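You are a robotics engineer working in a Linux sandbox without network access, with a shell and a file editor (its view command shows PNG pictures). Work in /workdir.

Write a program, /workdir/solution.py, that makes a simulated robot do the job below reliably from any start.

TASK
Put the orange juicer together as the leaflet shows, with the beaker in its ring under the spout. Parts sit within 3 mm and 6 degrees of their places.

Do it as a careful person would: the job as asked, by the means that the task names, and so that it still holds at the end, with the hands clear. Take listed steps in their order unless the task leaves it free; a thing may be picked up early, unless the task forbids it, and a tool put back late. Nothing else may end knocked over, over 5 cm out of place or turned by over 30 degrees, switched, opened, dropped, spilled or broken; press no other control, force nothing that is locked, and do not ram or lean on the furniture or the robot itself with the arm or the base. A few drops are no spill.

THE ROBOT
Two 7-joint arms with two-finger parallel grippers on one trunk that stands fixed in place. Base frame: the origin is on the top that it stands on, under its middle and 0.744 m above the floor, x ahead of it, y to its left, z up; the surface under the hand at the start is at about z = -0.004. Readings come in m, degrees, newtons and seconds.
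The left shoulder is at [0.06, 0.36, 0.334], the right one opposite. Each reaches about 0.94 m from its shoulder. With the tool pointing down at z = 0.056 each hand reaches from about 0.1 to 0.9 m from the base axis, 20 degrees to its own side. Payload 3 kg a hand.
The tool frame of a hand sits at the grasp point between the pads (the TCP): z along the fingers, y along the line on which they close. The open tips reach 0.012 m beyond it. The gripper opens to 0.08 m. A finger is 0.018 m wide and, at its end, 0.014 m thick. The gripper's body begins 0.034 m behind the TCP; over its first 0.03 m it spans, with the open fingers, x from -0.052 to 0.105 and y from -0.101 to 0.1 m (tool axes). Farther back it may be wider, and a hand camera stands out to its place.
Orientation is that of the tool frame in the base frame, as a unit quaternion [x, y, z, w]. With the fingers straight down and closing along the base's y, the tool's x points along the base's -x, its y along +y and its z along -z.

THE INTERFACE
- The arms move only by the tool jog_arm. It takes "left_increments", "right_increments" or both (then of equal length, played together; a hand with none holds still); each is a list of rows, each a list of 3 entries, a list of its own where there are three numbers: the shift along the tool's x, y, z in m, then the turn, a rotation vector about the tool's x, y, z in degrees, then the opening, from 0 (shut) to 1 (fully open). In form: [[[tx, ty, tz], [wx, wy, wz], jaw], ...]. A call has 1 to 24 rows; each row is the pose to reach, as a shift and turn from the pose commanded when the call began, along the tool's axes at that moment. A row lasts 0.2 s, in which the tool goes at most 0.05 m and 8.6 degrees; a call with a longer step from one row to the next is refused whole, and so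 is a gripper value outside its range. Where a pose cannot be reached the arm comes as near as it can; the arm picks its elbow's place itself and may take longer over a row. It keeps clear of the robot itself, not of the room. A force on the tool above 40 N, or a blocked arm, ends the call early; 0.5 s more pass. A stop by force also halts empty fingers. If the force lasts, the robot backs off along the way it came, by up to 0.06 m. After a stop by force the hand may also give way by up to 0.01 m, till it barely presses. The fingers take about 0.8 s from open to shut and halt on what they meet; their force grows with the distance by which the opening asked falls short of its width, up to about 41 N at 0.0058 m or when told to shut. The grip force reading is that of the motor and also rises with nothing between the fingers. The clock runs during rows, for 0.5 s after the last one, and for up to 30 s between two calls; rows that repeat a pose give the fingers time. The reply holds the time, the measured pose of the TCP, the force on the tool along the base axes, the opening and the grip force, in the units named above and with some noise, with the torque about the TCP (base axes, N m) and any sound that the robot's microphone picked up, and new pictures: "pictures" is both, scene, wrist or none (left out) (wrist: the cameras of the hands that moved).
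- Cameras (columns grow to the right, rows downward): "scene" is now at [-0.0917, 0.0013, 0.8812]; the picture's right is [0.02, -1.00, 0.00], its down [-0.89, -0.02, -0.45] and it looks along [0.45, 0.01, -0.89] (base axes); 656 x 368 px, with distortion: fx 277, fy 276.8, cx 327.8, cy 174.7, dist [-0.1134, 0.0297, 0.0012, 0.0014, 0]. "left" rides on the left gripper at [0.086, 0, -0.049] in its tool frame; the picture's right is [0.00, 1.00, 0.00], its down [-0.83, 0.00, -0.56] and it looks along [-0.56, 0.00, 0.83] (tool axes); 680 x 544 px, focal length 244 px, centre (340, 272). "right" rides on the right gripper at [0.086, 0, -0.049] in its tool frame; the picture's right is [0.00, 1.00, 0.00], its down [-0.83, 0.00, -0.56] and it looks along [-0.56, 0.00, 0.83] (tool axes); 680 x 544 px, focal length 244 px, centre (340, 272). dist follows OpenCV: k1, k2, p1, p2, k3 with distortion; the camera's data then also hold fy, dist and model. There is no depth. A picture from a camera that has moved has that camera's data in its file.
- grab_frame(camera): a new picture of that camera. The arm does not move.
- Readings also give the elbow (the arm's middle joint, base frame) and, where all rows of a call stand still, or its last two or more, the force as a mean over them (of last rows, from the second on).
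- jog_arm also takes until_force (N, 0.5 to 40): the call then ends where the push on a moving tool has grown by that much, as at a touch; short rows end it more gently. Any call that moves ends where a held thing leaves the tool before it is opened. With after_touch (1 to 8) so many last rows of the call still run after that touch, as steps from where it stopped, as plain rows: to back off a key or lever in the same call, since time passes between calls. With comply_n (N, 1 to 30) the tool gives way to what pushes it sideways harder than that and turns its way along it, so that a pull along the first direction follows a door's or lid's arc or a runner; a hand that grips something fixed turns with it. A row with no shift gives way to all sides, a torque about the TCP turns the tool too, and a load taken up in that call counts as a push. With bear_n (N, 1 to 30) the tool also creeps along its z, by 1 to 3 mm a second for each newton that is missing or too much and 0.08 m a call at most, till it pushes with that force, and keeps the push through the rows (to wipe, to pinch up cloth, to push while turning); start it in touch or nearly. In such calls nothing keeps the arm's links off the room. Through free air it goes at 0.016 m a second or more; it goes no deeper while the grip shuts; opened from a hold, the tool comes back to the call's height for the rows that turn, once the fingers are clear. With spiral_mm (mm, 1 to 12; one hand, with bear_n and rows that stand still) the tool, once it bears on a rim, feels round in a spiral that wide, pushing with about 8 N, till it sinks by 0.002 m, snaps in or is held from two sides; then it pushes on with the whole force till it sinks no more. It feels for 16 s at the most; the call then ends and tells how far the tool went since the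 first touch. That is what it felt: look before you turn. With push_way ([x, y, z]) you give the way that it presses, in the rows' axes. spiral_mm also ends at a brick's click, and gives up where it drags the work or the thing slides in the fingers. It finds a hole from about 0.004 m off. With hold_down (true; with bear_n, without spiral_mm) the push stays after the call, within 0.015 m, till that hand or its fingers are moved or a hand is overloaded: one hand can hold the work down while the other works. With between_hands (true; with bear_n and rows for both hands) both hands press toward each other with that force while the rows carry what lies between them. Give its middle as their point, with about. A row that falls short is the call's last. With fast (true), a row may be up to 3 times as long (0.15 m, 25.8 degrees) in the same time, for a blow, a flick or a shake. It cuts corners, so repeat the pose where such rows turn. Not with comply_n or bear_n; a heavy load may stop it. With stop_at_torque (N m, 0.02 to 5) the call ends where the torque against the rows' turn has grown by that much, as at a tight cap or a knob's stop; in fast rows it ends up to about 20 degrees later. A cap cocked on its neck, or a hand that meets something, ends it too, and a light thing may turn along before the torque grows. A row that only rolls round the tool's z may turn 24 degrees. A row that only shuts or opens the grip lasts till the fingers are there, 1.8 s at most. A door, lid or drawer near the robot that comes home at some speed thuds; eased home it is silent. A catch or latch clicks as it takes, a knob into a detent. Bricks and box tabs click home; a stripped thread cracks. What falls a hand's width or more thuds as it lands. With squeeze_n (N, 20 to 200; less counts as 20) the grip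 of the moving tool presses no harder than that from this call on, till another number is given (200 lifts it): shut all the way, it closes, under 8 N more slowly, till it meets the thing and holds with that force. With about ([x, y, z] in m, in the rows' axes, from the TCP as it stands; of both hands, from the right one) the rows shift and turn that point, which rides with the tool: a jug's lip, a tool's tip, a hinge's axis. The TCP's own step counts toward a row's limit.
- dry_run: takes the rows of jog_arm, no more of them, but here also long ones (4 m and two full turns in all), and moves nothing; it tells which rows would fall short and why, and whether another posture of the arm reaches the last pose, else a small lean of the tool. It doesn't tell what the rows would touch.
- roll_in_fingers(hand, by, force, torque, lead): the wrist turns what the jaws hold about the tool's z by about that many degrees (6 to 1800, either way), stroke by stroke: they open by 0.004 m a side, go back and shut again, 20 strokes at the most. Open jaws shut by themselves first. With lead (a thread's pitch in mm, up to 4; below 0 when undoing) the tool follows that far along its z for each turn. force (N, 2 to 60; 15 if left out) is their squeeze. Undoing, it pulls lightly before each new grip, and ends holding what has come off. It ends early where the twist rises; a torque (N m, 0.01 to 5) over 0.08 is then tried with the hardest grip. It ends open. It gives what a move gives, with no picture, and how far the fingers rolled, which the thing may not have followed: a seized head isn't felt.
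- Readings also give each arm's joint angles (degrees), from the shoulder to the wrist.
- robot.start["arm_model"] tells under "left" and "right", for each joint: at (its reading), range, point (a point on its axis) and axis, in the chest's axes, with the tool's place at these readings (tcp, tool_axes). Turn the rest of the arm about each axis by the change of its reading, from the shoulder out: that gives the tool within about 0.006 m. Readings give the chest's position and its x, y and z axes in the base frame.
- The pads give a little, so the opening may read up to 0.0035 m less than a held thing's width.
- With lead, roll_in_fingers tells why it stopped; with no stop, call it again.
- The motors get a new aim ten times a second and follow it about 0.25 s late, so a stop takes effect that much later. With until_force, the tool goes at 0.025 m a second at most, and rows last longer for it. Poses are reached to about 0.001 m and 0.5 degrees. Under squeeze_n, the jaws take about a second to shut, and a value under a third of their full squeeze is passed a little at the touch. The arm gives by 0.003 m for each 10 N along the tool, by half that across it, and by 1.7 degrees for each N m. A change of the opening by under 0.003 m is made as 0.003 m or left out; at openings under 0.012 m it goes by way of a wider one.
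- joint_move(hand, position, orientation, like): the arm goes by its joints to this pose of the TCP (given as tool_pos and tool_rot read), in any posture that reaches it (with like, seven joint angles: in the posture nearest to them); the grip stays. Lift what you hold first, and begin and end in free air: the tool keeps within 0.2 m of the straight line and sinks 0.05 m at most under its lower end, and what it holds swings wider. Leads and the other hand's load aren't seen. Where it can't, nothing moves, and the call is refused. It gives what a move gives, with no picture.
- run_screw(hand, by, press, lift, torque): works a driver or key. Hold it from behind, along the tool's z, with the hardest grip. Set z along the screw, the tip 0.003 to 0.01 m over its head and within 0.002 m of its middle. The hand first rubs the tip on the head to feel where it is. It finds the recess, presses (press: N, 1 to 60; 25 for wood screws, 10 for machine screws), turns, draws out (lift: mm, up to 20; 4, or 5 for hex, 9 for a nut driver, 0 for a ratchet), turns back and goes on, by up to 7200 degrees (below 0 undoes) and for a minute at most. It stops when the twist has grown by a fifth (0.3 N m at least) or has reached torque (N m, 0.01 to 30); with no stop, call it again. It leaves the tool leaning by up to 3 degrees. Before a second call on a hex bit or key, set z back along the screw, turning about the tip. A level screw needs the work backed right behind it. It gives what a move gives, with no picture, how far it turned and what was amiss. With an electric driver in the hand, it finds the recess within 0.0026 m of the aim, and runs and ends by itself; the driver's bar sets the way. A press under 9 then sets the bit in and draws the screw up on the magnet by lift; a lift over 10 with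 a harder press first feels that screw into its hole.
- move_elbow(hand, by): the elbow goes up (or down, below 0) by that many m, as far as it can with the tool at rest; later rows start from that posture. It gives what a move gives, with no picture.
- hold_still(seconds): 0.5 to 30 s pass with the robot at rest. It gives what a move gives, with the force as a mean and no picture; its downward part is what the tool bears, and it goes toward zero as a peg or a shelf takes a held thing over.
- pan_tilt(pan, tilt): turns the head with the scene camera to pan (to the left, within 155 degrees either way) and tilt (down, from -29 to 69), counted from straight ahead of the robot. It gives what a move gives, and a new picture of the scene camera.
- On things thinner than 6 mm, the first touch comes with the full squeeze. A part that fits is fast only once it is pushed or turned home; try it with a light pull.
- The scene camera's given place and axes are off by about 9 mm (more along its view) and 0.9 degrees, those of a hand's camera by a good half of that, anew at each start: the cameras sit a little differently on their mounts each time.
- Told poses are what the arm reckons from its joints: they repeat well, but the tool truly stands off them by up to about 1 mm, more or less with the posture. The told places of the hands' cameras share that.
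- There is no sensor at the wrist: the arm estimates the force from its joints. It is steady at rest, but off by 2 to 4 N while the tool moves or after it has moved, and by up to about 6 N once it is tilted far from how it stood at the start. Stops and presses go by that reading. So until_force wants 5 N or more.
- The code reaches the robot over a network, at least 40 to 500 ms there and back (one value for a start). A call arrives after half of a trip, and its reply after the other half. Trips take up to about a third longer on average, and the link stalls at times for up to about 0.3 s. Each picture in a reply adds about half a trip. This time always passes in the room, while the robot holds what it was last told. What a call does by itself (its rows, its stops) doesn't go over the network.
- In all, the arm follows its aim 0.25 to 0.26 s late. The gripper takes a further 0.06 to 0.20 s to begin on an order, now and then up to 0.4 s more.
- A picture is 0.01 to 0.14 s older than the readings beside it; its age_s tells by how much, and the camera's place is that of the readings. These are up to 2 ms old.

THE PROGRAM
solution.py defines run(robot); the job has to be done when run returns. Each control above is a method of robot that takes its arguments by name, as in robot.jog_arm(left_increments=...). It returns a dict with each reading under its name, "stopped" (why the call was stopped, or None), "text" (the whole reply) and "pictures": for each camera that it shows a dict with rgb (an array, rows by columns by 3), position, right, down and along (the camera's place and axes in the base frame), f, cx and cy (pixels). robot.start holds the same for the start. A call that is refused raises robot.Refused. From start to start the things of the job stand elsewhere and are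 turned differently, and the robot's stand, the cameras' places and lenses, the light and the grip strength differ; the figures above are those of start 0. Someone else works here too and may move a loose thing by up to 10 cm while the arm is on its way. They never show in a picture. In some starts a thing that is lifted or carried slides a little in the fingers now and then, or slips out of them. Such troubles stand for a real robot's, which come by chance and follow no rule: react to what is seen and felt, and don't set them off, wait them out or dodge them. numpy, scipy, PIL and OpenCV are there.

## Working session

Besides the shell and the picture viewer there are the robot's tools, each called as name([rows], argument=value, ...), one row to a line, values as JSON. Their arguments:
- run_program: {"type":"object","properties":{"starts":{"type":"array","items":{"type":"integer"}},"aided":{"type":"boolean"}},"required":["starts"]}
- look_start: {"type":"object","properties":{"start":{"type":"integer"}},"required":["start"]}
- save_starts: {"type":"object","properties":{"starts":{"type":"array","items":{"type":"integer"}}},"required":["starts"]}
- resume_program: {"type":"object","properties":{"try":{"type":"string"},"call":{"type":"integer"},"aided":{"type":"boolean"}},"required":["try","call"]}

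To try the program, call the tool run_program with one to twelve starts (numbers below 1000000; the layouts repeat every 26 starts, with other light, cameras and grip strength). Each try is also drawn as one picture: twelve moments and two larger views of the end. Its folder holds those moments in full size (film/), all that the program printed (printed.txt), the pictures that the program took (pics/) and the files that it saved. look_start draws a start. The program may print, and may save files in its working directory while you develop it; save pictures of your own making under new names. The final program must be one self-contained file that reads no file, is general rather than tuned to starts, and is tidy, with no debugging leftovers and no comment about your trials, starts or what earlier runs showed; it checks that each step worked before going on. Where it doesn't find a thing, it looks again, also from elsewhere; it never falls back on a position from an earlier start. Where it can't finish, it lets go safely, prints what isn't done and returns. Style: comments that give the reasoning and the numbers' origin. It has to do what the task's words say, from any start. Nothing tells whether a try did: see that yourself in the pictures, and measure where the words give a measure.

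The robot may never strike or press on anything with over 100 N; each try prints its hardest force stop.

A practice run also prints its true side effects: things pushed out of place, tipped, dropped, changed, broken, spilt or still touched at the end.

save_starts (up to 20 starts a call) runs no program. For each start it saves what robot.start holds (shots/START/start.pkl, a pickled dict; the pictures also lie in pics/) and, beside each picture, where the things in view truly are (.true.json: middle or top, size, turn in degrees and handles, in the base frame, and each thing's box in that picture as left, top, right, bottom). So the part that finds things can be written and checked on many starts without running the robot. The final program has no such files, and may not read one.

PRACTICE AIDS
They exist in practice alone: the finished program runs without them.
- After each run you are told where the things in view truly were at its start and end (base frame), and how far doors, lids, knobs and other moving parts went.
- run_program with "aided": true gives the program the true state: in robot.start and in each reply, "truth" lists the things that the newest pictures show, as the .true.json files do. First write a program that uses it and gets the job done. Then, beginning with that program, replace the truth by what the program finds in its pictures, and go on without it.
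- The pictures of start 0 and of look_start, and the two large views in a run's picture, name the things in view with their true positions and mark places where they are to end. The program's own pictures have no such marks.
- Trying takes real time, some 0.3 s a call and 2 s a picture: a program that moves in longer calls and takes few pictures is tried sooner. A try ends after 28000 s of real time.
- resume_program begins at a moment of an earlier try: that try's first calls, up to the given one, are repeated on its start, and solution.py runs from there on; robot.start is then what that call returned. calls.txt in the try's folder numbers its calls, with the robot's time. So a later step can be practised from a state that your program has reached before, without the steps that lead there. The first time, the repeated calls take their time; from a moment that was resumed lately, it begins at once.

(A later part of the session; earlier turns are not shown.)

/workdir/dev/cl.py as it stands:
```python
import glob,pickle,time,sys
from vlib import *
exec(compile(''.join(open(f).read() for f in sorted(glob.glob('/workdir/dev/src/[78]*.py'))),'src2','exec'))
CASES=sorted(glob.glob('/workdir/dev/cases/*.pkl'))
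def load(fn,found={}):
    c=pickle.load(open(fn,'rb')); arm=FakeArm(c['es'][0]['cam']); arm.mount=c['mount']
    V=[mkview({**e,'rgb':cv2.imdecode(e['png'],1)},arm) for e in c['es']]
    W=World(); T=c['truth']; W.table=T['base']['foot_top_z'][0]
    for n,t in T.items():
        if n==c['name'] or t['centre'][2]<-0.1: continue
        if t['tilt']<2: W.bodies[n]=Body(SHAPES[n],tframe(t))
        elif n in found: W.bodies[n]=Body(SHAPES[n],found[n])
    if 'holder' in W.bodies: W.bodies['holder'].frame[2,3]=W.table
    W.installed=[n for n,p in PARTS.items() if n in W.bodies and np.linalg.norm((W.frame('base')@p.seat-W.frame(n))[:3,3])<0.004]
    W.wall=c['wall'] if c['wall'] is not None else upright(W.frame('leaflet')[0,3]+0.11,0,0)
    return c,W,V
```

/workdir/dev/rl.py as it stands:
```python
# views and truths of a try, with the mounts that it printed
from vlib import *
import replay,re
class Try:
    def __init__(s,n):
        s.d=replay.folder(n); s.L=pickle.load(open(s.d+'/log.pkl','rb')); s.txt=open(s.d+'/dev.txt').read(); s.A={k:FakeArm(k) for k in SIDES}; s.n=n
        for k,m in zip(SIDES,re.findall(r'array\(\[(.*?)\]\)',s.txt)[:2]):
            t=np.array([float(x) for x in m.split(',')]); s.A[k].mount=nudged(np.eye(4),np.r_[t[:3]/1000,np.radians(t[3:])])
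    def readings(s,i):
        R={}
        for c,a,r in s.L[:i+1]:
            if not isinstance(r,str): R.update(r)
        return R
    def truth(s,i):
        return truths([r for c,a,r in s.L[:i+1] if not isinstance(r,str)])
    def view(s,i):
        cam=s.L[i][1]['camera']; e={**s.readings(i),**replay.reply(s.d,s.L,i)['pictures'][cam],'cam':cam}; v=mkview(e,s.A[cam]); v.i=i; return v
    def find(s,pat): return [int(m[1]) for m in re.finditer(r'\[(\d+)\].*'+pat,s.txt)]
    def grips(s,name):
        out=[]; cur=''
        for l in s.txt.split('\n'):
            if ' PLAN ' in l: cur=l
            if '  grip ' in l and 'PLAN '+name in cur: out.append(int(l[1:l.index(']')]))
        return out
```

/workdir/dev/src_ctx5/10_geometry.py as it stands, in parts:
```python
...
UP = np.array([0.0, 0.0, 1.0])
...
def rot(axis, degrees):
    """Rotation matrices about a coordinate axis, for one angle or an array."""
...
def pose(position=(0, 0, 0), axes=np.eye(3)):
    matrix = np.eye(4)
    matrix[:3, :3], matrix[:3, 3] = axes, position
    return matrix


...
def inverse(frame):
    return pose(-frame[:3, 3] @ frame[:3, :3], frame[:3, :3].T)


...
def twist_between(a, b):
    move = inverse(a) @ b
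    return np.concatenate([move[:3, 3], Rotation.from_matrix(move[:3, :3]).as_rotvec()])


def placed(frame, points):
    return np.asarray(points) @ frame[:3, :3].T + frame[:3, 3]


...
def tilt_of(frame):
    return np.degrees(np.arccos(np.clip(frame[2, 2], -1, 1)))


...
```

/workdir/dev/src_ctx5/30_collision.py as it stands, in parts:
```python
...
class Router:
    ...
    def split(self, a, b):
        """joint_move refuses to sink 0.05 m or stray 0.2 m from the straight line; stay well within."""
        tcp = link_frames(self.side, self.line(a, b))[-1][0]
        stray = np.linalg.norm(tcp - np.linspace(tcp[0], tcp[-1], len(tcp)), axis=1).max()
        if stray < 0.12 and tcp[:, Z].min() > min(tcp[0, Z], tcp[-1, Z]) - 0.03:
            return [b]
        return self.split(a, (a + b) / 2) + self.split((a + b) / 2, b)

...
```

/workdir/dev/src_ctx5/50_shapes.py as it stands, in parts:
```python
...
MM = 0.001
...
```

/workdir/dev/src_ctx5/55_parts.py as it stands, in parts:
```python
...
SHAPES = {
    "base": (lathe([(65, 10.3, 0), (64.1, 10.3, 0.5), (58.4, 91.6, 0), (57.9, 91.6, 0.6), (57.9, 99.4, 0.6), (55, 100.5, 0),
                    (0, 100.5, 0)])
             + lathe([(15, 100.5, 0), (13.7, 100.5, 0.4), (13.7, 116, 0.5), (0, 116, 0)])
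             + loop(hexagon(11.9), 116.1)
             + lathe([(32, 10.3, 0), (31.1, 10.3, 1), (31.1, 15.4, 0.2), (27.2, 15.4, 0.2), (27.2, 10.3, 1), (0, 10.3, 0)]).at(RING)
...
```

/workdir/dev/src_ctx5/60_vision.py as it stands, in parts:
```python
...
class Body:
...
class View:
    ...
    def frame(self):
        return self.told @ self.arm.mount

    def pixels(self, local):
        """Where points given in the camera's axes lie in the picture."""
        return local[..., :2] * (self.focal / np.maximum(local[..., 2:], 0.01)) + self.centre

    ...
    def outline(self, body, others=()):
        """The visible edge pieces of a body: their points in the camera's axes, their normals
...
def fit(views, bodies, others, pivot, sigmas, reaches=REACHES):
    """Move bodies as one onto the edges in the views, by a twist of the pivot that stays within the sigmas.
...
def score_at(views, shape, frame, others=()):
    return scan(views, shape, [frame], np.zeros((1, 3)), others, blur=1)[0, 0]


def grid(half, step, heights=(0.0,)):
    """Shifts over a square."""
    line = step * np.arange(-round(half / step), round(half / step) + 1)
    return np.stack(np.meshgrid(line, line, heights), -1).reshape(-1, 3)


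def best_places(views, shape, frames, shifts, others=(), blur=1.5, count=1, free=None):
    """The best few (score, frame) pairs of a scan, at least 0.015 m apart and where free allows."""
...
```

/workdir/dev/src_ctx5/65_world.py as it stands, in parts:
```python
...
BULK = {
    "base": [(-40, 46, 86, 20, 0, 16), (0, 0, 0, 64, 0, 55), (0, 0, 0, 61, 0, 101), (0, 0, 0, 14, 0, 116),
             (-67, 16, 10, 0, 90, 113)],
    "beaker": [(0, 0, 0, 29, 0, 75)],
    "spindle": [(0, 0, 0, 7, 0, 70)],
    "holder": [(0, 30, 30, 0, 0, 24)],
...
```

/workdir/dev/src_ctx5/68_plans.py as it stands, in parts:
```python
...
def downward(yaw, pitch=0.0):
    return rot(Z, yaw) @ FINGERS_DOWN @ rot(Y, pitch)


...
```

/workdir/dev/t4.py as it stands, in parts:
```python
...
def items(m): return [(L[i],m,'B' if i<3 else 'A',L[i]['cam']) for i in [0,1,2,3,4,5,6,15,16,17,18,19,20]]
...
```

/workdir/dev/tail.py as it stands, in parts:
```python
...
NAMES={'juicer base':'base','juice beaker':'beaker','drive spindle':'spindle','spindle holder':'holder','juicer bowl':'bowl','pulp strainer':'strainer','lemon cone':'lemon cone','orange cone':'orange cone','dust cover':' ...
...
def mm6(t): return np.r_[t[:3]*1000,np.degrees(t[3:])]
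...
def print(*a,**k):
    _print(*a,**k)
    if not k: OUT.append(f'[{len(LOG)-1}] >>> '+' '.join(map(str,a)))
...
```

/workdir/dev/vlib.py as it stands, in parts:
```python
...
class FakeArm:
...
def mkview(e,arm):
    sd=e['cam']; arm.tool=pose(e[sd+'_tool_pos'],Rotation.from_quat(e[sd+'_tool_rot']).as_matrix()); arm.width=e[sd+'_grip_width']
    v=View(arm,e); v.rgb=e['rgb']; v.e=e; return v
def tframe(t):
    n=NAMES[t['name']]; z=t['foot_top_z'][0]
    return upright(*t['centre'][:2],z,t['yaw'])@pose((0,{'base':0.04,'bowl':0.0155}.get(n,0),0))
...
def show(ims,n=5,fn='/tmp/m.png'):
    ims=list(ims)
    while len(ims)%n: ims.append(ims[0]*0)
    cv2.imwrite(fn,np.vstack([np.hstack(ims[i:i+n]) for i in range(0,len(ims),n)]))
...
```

```bash
cd /workdir/dev && export OMP_NUM_THREADS=1; mkdir -p gcases; cat > mkgrips.py <<'E'
from rl import *
import collections
Wd=collections.defaultdict(list)
for d in sorted(sum((glob.glob(f'/workdir/runs/{a}*') for a in sys.argv[1:]),[])):
    run=d.split('/')[-1]; T=Try(run); hold=None; out=[]; 
    if len(glob.glob(d+'/pics/*'))<20: continue
    for i,(c,a,r) in enumerate(T.L):
        if isinstance(r,str): continue
        tr={NAMES[t['name']]:t for t in r.get('truth',[]) if t['name'] in NAMES}
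        if 'squeeze_n' in a and tr:
            sd=list(a)[0].split('_')[0]; tool=pose(r[sd+'_tool_pos'],Rotation.from_quat(r[sd+'_tool_rot']).as_matrix())
            n=re.findall(r'\[(\d+)\] PLAN (\D+) [\di]',T.txt); n=[x[1] for x in n if int(x[0])<i][-1]
            hold=None
            if n!='base' and n in tr and tr[n]['tilt']<4 and r[sd+'_grip_width']>0.002: hold=(n,sd,inverse(tframe(tr[n]))@tool,i); Wd[n].append(r[sd+'_grip_width']*1000)
        elif hold and c!='dry_run' and c!='grab_frame' and (r[hold[1]+'_grasp_force']<10 or r[hold[1]+'_grip_width']<0.002): hold=None
        elif hold and c=='grab_frame' and hold[0] in tr:
            v=T.view(i); out.append(dict(name=hold[0],grip=hold[2],i=i,i0=hold[3],mount=v.arm.mount,t=tr[hold[0]],e={k:x for k,x in v.e.items() if k not in('truth','text','pictures','rgb')}|{'png':cv2.imencode('.png',v.rgb)[1]}))
    pickle.dump(out,open(f'gcases/{run}.pkl','wb'))
for n,w in Wd.items(): print(n,len(w),np.sort(w).round(1))
E
python3 mkgrips.py 021 022 023 024 025 026; du -sh gcases; ls gcases | wc -l
```

```text
4.0K	gcases
0Traceback (most recent call last):
  File "/workdir/dev/mkgrips.py", line 5, in <module>
    run=d.split('/')[-1]; T=Try(run); hold=None; out=[];
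                            ~~~^^^^^
  File "/workdir/dev/rl.py", line 6, in __init__
    s.d=replay.folder(n); s.L=pickle.load(open(s.d+'/log.pkl','rb')); s.txt=open(s.d+'/dev.txt').read(); s.A={k:FakeArm(k) for k in SIDES}; s.n=n
                                          ~~~~^^^^^^^^^^^^^^^^^^^^^
FileNotFoundError: [Errno 2] No such file or directory: '/workdir/runs/021_start0/log.pkl'
```

```bash
cd /workdir/dev && export OMP_NUM_THREADS=1; python3 mkgrips.py 022 023 024 025 026; du -sh gcases; ls gcases | wc -l
```

```text
spindle 27 [11.7 11.7 11.7 11.7 11.7 11.7 11.8 11.8 11.8 11.8 11.8 11.8 11.8 11.8 11.8 11.8 11.9 11.9 11.9 11.9 12.  12.  12.  12.7 12.9 13.2 13.7]
beaker 21 [55.8 55.9 56.  56.1 56.3 56.3 56.4 56.5 56.5 56.5 56.7 56.7 56.8 56.9 56.9 57.  57.1 57.2 57.4 57.6 57.8]
bowl 18 [3.8 3.8 3.9 3.9 3.9 3.9 3.9 3.9 4.  4.  4.  4.  4.  4.  4.  4.1 4.1 4.1]
strainer 18 [30.2 30.2 30.3 30.4 30.4 30.6 30.7 30.7 30.9 30.9 31.  31.  31.1 31.1 31.1 31.2 31.3 31.4]
lemon cone 20 [39.8 39.9 40.  40.  40.  40.  40.1 40.2 40.3 40.5 40.6 40.6 40.8 40.8 40.8 41.  41.  41.  41.1 41.2]
orange cone 20 [55.2 55.4 55.7 55.8 55.8 55.8 55.9 56.  56.  56.1 56.3 56.4 56.4 56.4 56.6 56.7 56.7 56.8 56.8 56.9]
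cover 10 [24.9 24.9 24.9 25.  25.  25.  25.1 25.1 25.1 25.2]
123M	gcases
26
```

```bash
cd /workdir/dev && export OMP_NUM_THREADS=1; grep -B4 -m1 -E "grip .* w 1(2\.[5-9]|3\.)" ../runs/02[2-6]*/dev.txt | cut -c8-170; cat > g5.py <<'E'
from cl import *
import collections
def middle(name): return MM*max(r[-1] for r in BULK[name])/2*UP
def measure(name,view,grip,mode):
    shape,tool=SHAPES[name],view.tool
    loose = name == "bowl"
    sigmas = np.array([0.0015, 0.0004, 0.0007, *np.radians([0.5 + 1.5 * loose, 1.5, 0.5 + loose])])
    sigmas *= 0.15 if name == "spindle" else 1
    slides = grid(0.015, 0.001)[:, [0, 2, 1]]
    slides = slides[np.abs(slides[:, X]) < 0.0085] @ tool[:3, :3].T
    starts=[tool@inverse(grip)]
    for a0 in range(-30,31,10):
        swings = [tool @ pose(axes=rot(Y, a0+angle)) @ inverse(grip) for angle in range(-4, 5, 2)]
        starts.append(best_places([view], shape, swings, slides, blur=1.5)[0][1])
    out=[]
    for f in starts:
        b=Body(shape,f); sh=fit([view],[b],(),tool,sigmas)[1]; out.append((score_at([view],shape,b.frame),sh,b.frame,mm6(twist_between(np.eye(4),inverse(tool)@b.frame@grip))))
    return out
if __name__=='__main__':
  R=[]
  for fn in sorted(glob.glob('gcases/*'))[int(sys.argv[1])::2]:
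    for c in pickle.load(open(fn,'rb')):
        arm=FakeArm(c['e']['cam']); arm.mount=c['mount']; v=mkview({**c['e'],'rgb':cv2.imdecode(c['e']['png'],1)},arm); n=c['name']
        out=measure(n,v,c['grip'],0); mid=middle(n)+(0,-0.0155*(n=='bowl'),0)
        e=lambda f:((placed(f,mid)-c['t']['centre'])*1000,tilt_of(f)-c['t']['tilt'])
        R.append((fn[7:-4],c['i'],n,e(v.tool@inverse(c['grip'])),[(a,b,*e(f),tw) for a,b,f,tw in out]))
  pickle.dump(R,open(f'/tmp/g{sys.argv[1]}.pkl','wb'))
E
(timeout 570 python3 g5.py 0 & timeout 570 python3 g5.py 1; wait)
cat > g6.py <<'E'
import pickle,numpy as np,collections
np.set_printoptions(precision=1,suppress=True,linewidth=200)
R=sum((pickle.load(open(f'/tmp/g{k}.pkl','rb')) for k in (0,1)),[]); print(len(R))
bad=lambda e,t:np.linalg.norm(e)>2.8 or abs(t)>3.2
for name,key in (('score',lambda o:o[0]),('share',lambda o:o[1]),('sum',lambda o:o[0]+o[1])):
  for trust in (1.0,1.1,1.25):
    for pen in (0,0.005,0.01):
        B=collections.Counter()
        for run,i,n,e0,out in R:
            o=max(enumerate(out),key=lambda q:key(q[1])*(trust if q[0]==0 else 1)*(1-pen*np.linalg.norm(q[1][4]*[1,1,1,.5,.5,.5])))[1]
            B[n]+=bad(o[2],o[3])
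        print(name,trust,pen,sum(B.values()),[int(x) for x in B.values()])
print(list(B))
for run,i,n,e0,out in R:
    o=max(enumerate(out),key=lambda q:(q[1][0]+q[1][1])*(1.1 if q[0]==0 else 1)*(1-0.005*np.linalg.norm(q[1][4]*[1,1,1,.5,.5,.5])))[1]
    if bad(o[2],o[3]) or bad(*e0): print('BAD' if bad(o[2],o[3]) else 'ok ',run,i,n,e0[0],round(e0[1]),f'{out[0][0]:.2f} {out[0][1]:.2f} -> {o[0]:.2f} {o[1]:.2f}',o[2],round(o[3]),o[4][[0,2,4]])
E
python3 g6.py
```

```text
/025_start66/dev.txt-[127] PLAN spindle 2.17 ('right', 0, True) cpu 0 t 232.80
/025_start66/dev.txt-[132]    follow base 1 True [0.72] moved 0.3 err [0.5 0.9 0.1] yaw -0.4
/025_start66/dev.txt-[135]    follow spindle 1 True [0.45, 0.27, 0.31, 0.29] moved 3.4 err [ 6.4  4.5 -4.9] yaw -0.2
/025_start66/dev.txt-[138]    follow spindle 1 True [0.34, 0.32, 0.24, 0.1] moved 7.7 err [-0.2  0.4 -4.9] yaw -0.6
/025_start66/dev.txt:[143]    grip 0.35 0.41 change [ -0.9  -0.  -11.    0.   10.   -0. ] w 12.90 err [-3.8 -3.1  7.3] yaw -9.3 tilt 10.1/0
268
score 1.0 0 42 [0, 30, 0, 3, 2, 7, 0]
score 1.0 0.005 38 [0, 28, 0, 3, 1, 6, 0]
score 1.0 0.01 37 [0, 28, 0, 3, 1, 5, 0]
score 1.1 0 26 [0, 23, 0, 3, 0, 0, 0]
score 1.1 0.005 26 [0, 23, 0, 3, 0, 0, 0]
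score 1.1 0.01 24 [0, 21, 0, 3, 0, 0, 0]
score 1.25 0 22 [0, 19, 0, 3, 0, 0, 0]
score 1.25 0.005 19 [0, 16, 0, 3, 0, 0, 0]
score 1.25 0.01 18 [0, 15, 0, 3, 0, 0, 0]
share 1.0 0 37 [0, 28, 0, 2, 1, 6, 0]
share 1.0 0.005 33 [0, 25, 0, 2, 0, 6, 0]
share 1.0 0.01 32 [0, 25, 0, 2, 0, 5, 0]
share 1.1 0 27 [0, 23, 0, 2, 0, 2, 0]
share 1.1 0.005 25 [0, 21, 0, 2, 0, 2, 0]
share 1.1 0.01 23 [0, 20, 0, 2, 0, 1, 0]
share 1.25 0 23 [0, 20, 0, 2, 0, 1, 0]
share 1.25 0.005 22 [0, 20, 0, 2, 0, 0, 0]
share 1.25 0.01 19 [0, 17, 0, 2, 0, 0, 0]
sum 1.0 0 38 [0, 28, 0, 2, 1, 7, 0]
sum 1.0 0.005 34 [0, 26, 0, 2, 1, 5, 0]
sum 1.0 0.01 30 [0, 25, 0, 2, 1, 2, 0]
sum 1.1 0 27 [0, 24, 0, 2, 0, 1, 0]
sum 1.1 0.005 25 [0, 22, 0, 2, 0, 1, 0]
sum 1.1 0.01 23 [0, 20, 0, 2, 0, 1, 0]
sum 1.25 0 21 [0, 19, 0, 2, 0, 0, 0]
sum 1.25 0.005 21 [0, 19, 0, 2, 0, 0, 0]
sum 1.25 0.01 19 [0, 17, 0, 2, 0, 0, 0]
['beaker', 'spindle', 'bowl', 'strainer', 'lemon cone', 'orange cone', 'cover']
BAD 025_start67 152 spindle [-0.  -0.7  0.5] 1 0.26 0.18 -> 0.33 0.21 [-1.  -0.8 13.6] 4 [ -2.1 -13.    4. ]
BAD 025_start67 155 spindle [-0.4 -0.3 -0.2] 0 0.13 0.07 -> 0.28 0.17 [ 3.2 -0.1  4.8] 2 [ 3. -5.  2.]
BAD 025_start67 222 strainer [-1.5  0.   0.9] -26 0.06 0.02 -> 0.45 0.36 [4.9 3.1 0.7] 2 [ 2.3  1.3 28. ]
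ok  025_start67 227 strainer [-0.4  1.6  4. ] 9 0.08 0.07 -> 0.22 0.20 [0.1 1.1 0.6] -1 [-1.9  4.5 24.1]
BAD 025_start67 230 strainer [-0.2  0.8  3.8] 10 0.07 0.06 -> 0.31 0.23 [-0.3  0.9  5.5] -2 [-5.   0.4 24. ]
ok  025_start67 239 strainer [-0.4  0.1  3.2] 19 0.14 0.07 -> 0.53 0.35 [ 0.7 -0.6  0.5] 1 [-0.8  3.  17.9]
ok  025_start67 242 strainer [-0.2  0.3  3.7] 18 0.10 0.08 -> 0.54 0.35 [ 0.6 -0.2  0.9] 0 [-1.1  3.2 17.9]
BAD 025_start69 92 spindle [0.3 0.9 0.1] 0 0.21 0.11 -> 0.29 0.16 [ 5.5  0.7 13.3] 6 [ -3. -13.  -6.]
BAD 026_start80 86 spindle [0.3 0.1 0.1] 0 0.42 0.30 -> 0.56 0.40 [-2.3  0.5  0.1] 4 [-4.  0.  4.]
BAD 026_start82 94 spindle [-0.   0.2 -0.4] 0 0.37 0.14 -> 0.45 0.26 [ 0.7 -3.4  1.7] 4 [ 5. -2. -4.]
BAD 026_start82 99 spindle [ 0.4  0.4 -0.8] 0 0.30 0.10 -> 0.37 0.21 [ 1.7 -4.9  1.4] 4 [ 6.8 -2.1 -3.9]
BAD 026_start82 102 spindle [ 0.3  0.5 -0.9] 0 0.25 0.10 -> 0.38 0.16 [ 2.2 -7.5  1.2] 4 [ 6.8 -2.1  4.2]
BAD 026_start87 88 spindle [-0.6 -0.1  0.2] 0 0.64 0.27 -> 0.83 0.45 [  4.6 -10.8  -4.6] 16 [ -8.    1.  -15.9]
BAD 022_start8 89 spindle [ 0.1 -0.1  0. ] 0 0.10 0.07 -> 0.24 0.13 [2.8 1.5 8.5] 32 [  8.  -5. -32.]
BAD 022_start8 96 spindle [ 0.  0. -0.] 0 0.12 0.10 -> 0.25 0.13 [3.8 3.3 8.4] 32 [  6.  -5. -32.]
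BAD 022_start8 103 spindle [ 0. -0.  0.] 0 0.09 0.07 -> 0.21 0.11 [3.2 1.5 9.6] 34 [  8.1  -6.  -34. ]
BAD 022_start8 110 spindle [ 0.  0. -0.] 0 0.04 0.06 -> 0.14 0.11 [13.7 13.2 -1.9] 32 [ -8.   5. -32.]
BAD 022_start8 117 spindle [-0.  0. -0.] -1 0.07 0.09 -> 0.20 0.12 [-5.6 -1.9  4.2] 5 [ 8. -4. -6.]
BAD 022_start8 124 spindle [-0.1  0.2 -0.1] 0 0.04 0.06 -> 0.16 0.10 [2.2 2.8 7.9] 30 [  7.1  -4.9 -30.1]
BAD 022_start8 131 spindle [0. 0. 0.] 0 0.01 0.05 -> 0.19 0.10 [-1.1 -0.2  5.5] 20 [  8.1  -4.  -20. ]
BAD 025_start66 143 spindle [-0.7 -0.5 -0.7] 0 0.44 0.22 -> 0.48 0.31 [1.5 1.4 0.7] 4 [-4. -1.  4.]
BAD 025_start66 181 spindle [ 0.5 -1.  -4.6] -3 0.17 0.06 -> 0.39 0.15 [ 3.7 -3.2 -0.7] -5 [-5. -3.  2.]
BAD 025_start66 184 spindle [-0.5  0.1 -4.8] -3 0.07 0.06 -> 0.29 0.19 [ 2.3 -1.9 10.4] -1 [ -4. -15.   2.]
BAD 025_start70 118 spindle [-0.1  0.   0. ] 0 0.24 0.07 -> 0.39 0.19 [ 1.6 -7.  -5.6] 4 [-8.2  5.9  3.9]
BAD 025_start70 123 spindle [ 0.8  0.2 -0.7] 0 0.06 0.03 -> 0.18 0.10 [-3.3  0.8 -4.7] 12 [-8.  6. 16.]
BAD 025_start70 126 spindle [ 1.   0.5 -0. ] 0 0.03 0.02 -> 0.26 0.13 [-0.1  0.7 -3.1] 12 [-5.1  5.  16. ]
ok  025_start70 225 strainer [ 1.6 -0.8  6.5] 2 0.15 0.17 -> 0.62 0.51 [ 1.2 -1.   1.4] 1 [-0.   5.1 -2.8]
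ok  025_start70 228 strainer [ 1.3 -0.4  5.8] 3 0.28 0.17 -> 0.65 0.53 [ 0.9 -0.2  0.6] 0 [-0.1  5.2 -2.8]
BAD 025_start74 260 orange cone [-0.2  0.1  0.4] 0 0.62 0.38 -> 0.68 0.48 [ 2.1 -1.3 -2.4] 6 [-2.3  2.8  5.8]
ok  025_start77 211 strainer [-0.4 -0.   4.1] 0 0.32 0.23 -> 0.66 0.51 [0.4 0.2 0.7] 1 [ 0.8  3.4 -0.2]
ok  025_start77 214 strainer [-0.8  0.4  4.7] 0 0.27 0.16 -> 0.62 0.50 [-0.   0.6  1.3] 0 [ 0.7  3.4 -0.1]
BAD 026_start85 90 spindle [ 1.4  0.3 -0.6] 0 0.42 0.24 -> 0.48 0.28 [ 7.8 -4.  -4.5] 2 [-7.  4. -2.]
```

```bash
cd /workdir/dev && export OMP_NUM_THREADS=1; cat > g7.py <<'E'
from cl import *
ims=[]
for fn in sorted(glob.glob('gcases/*')):
    cs=[c for c in pickle.load(open(fn,'rb')) if c['name']=='spindle']
    if not any(k in fn for k in ('start67','start66','start70','start8.','start82','start69','start87','start85')): continue
    for c in (cs[0],cs[-1]):
        arm=FakeArm(c['e']['cam']); arm.mount=c['mount']; v=mkview({**c['e'],'rgb':cv2.imdecode(c['e']['png'],1)},arm)
        b=Body(SHAPES['spindle'],v.tool@inverse(pose(0.055*UP,downward(90,0))))
        U=v.pixels(v.outline(b,v.fingers)[0]); s=3; M=np.array([[s,0,110-s*U[:,0].mean()],[0,s,270-s*(U[:,1].min()+U[:,1].max())/2]])
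        im=((cv2.warpAffine(v.rgb[...,::-1].copy(),M,(220,540),flags=cv2.INTER_CUBIC)/255.)**0.7*255).astype(np.uint8)
        for u in U[::2]: cv2.circle(im,tuple(np.round((u*s+M[:,2])*8).astype(int)),6,(0,255,0),-1,cv2.LINE_AA,3)
        cv2.putText(im,f"{fn[-6:-4]} {c['i']} w{arm.width*1000:.1f} p{180-tilt_of(c['grip']):.0f}",(3,15),0,0.5,(0,255,255),1); ims.append(im)
show(ims,8)
E
python3 g7.py
```

```text
(no output)
```

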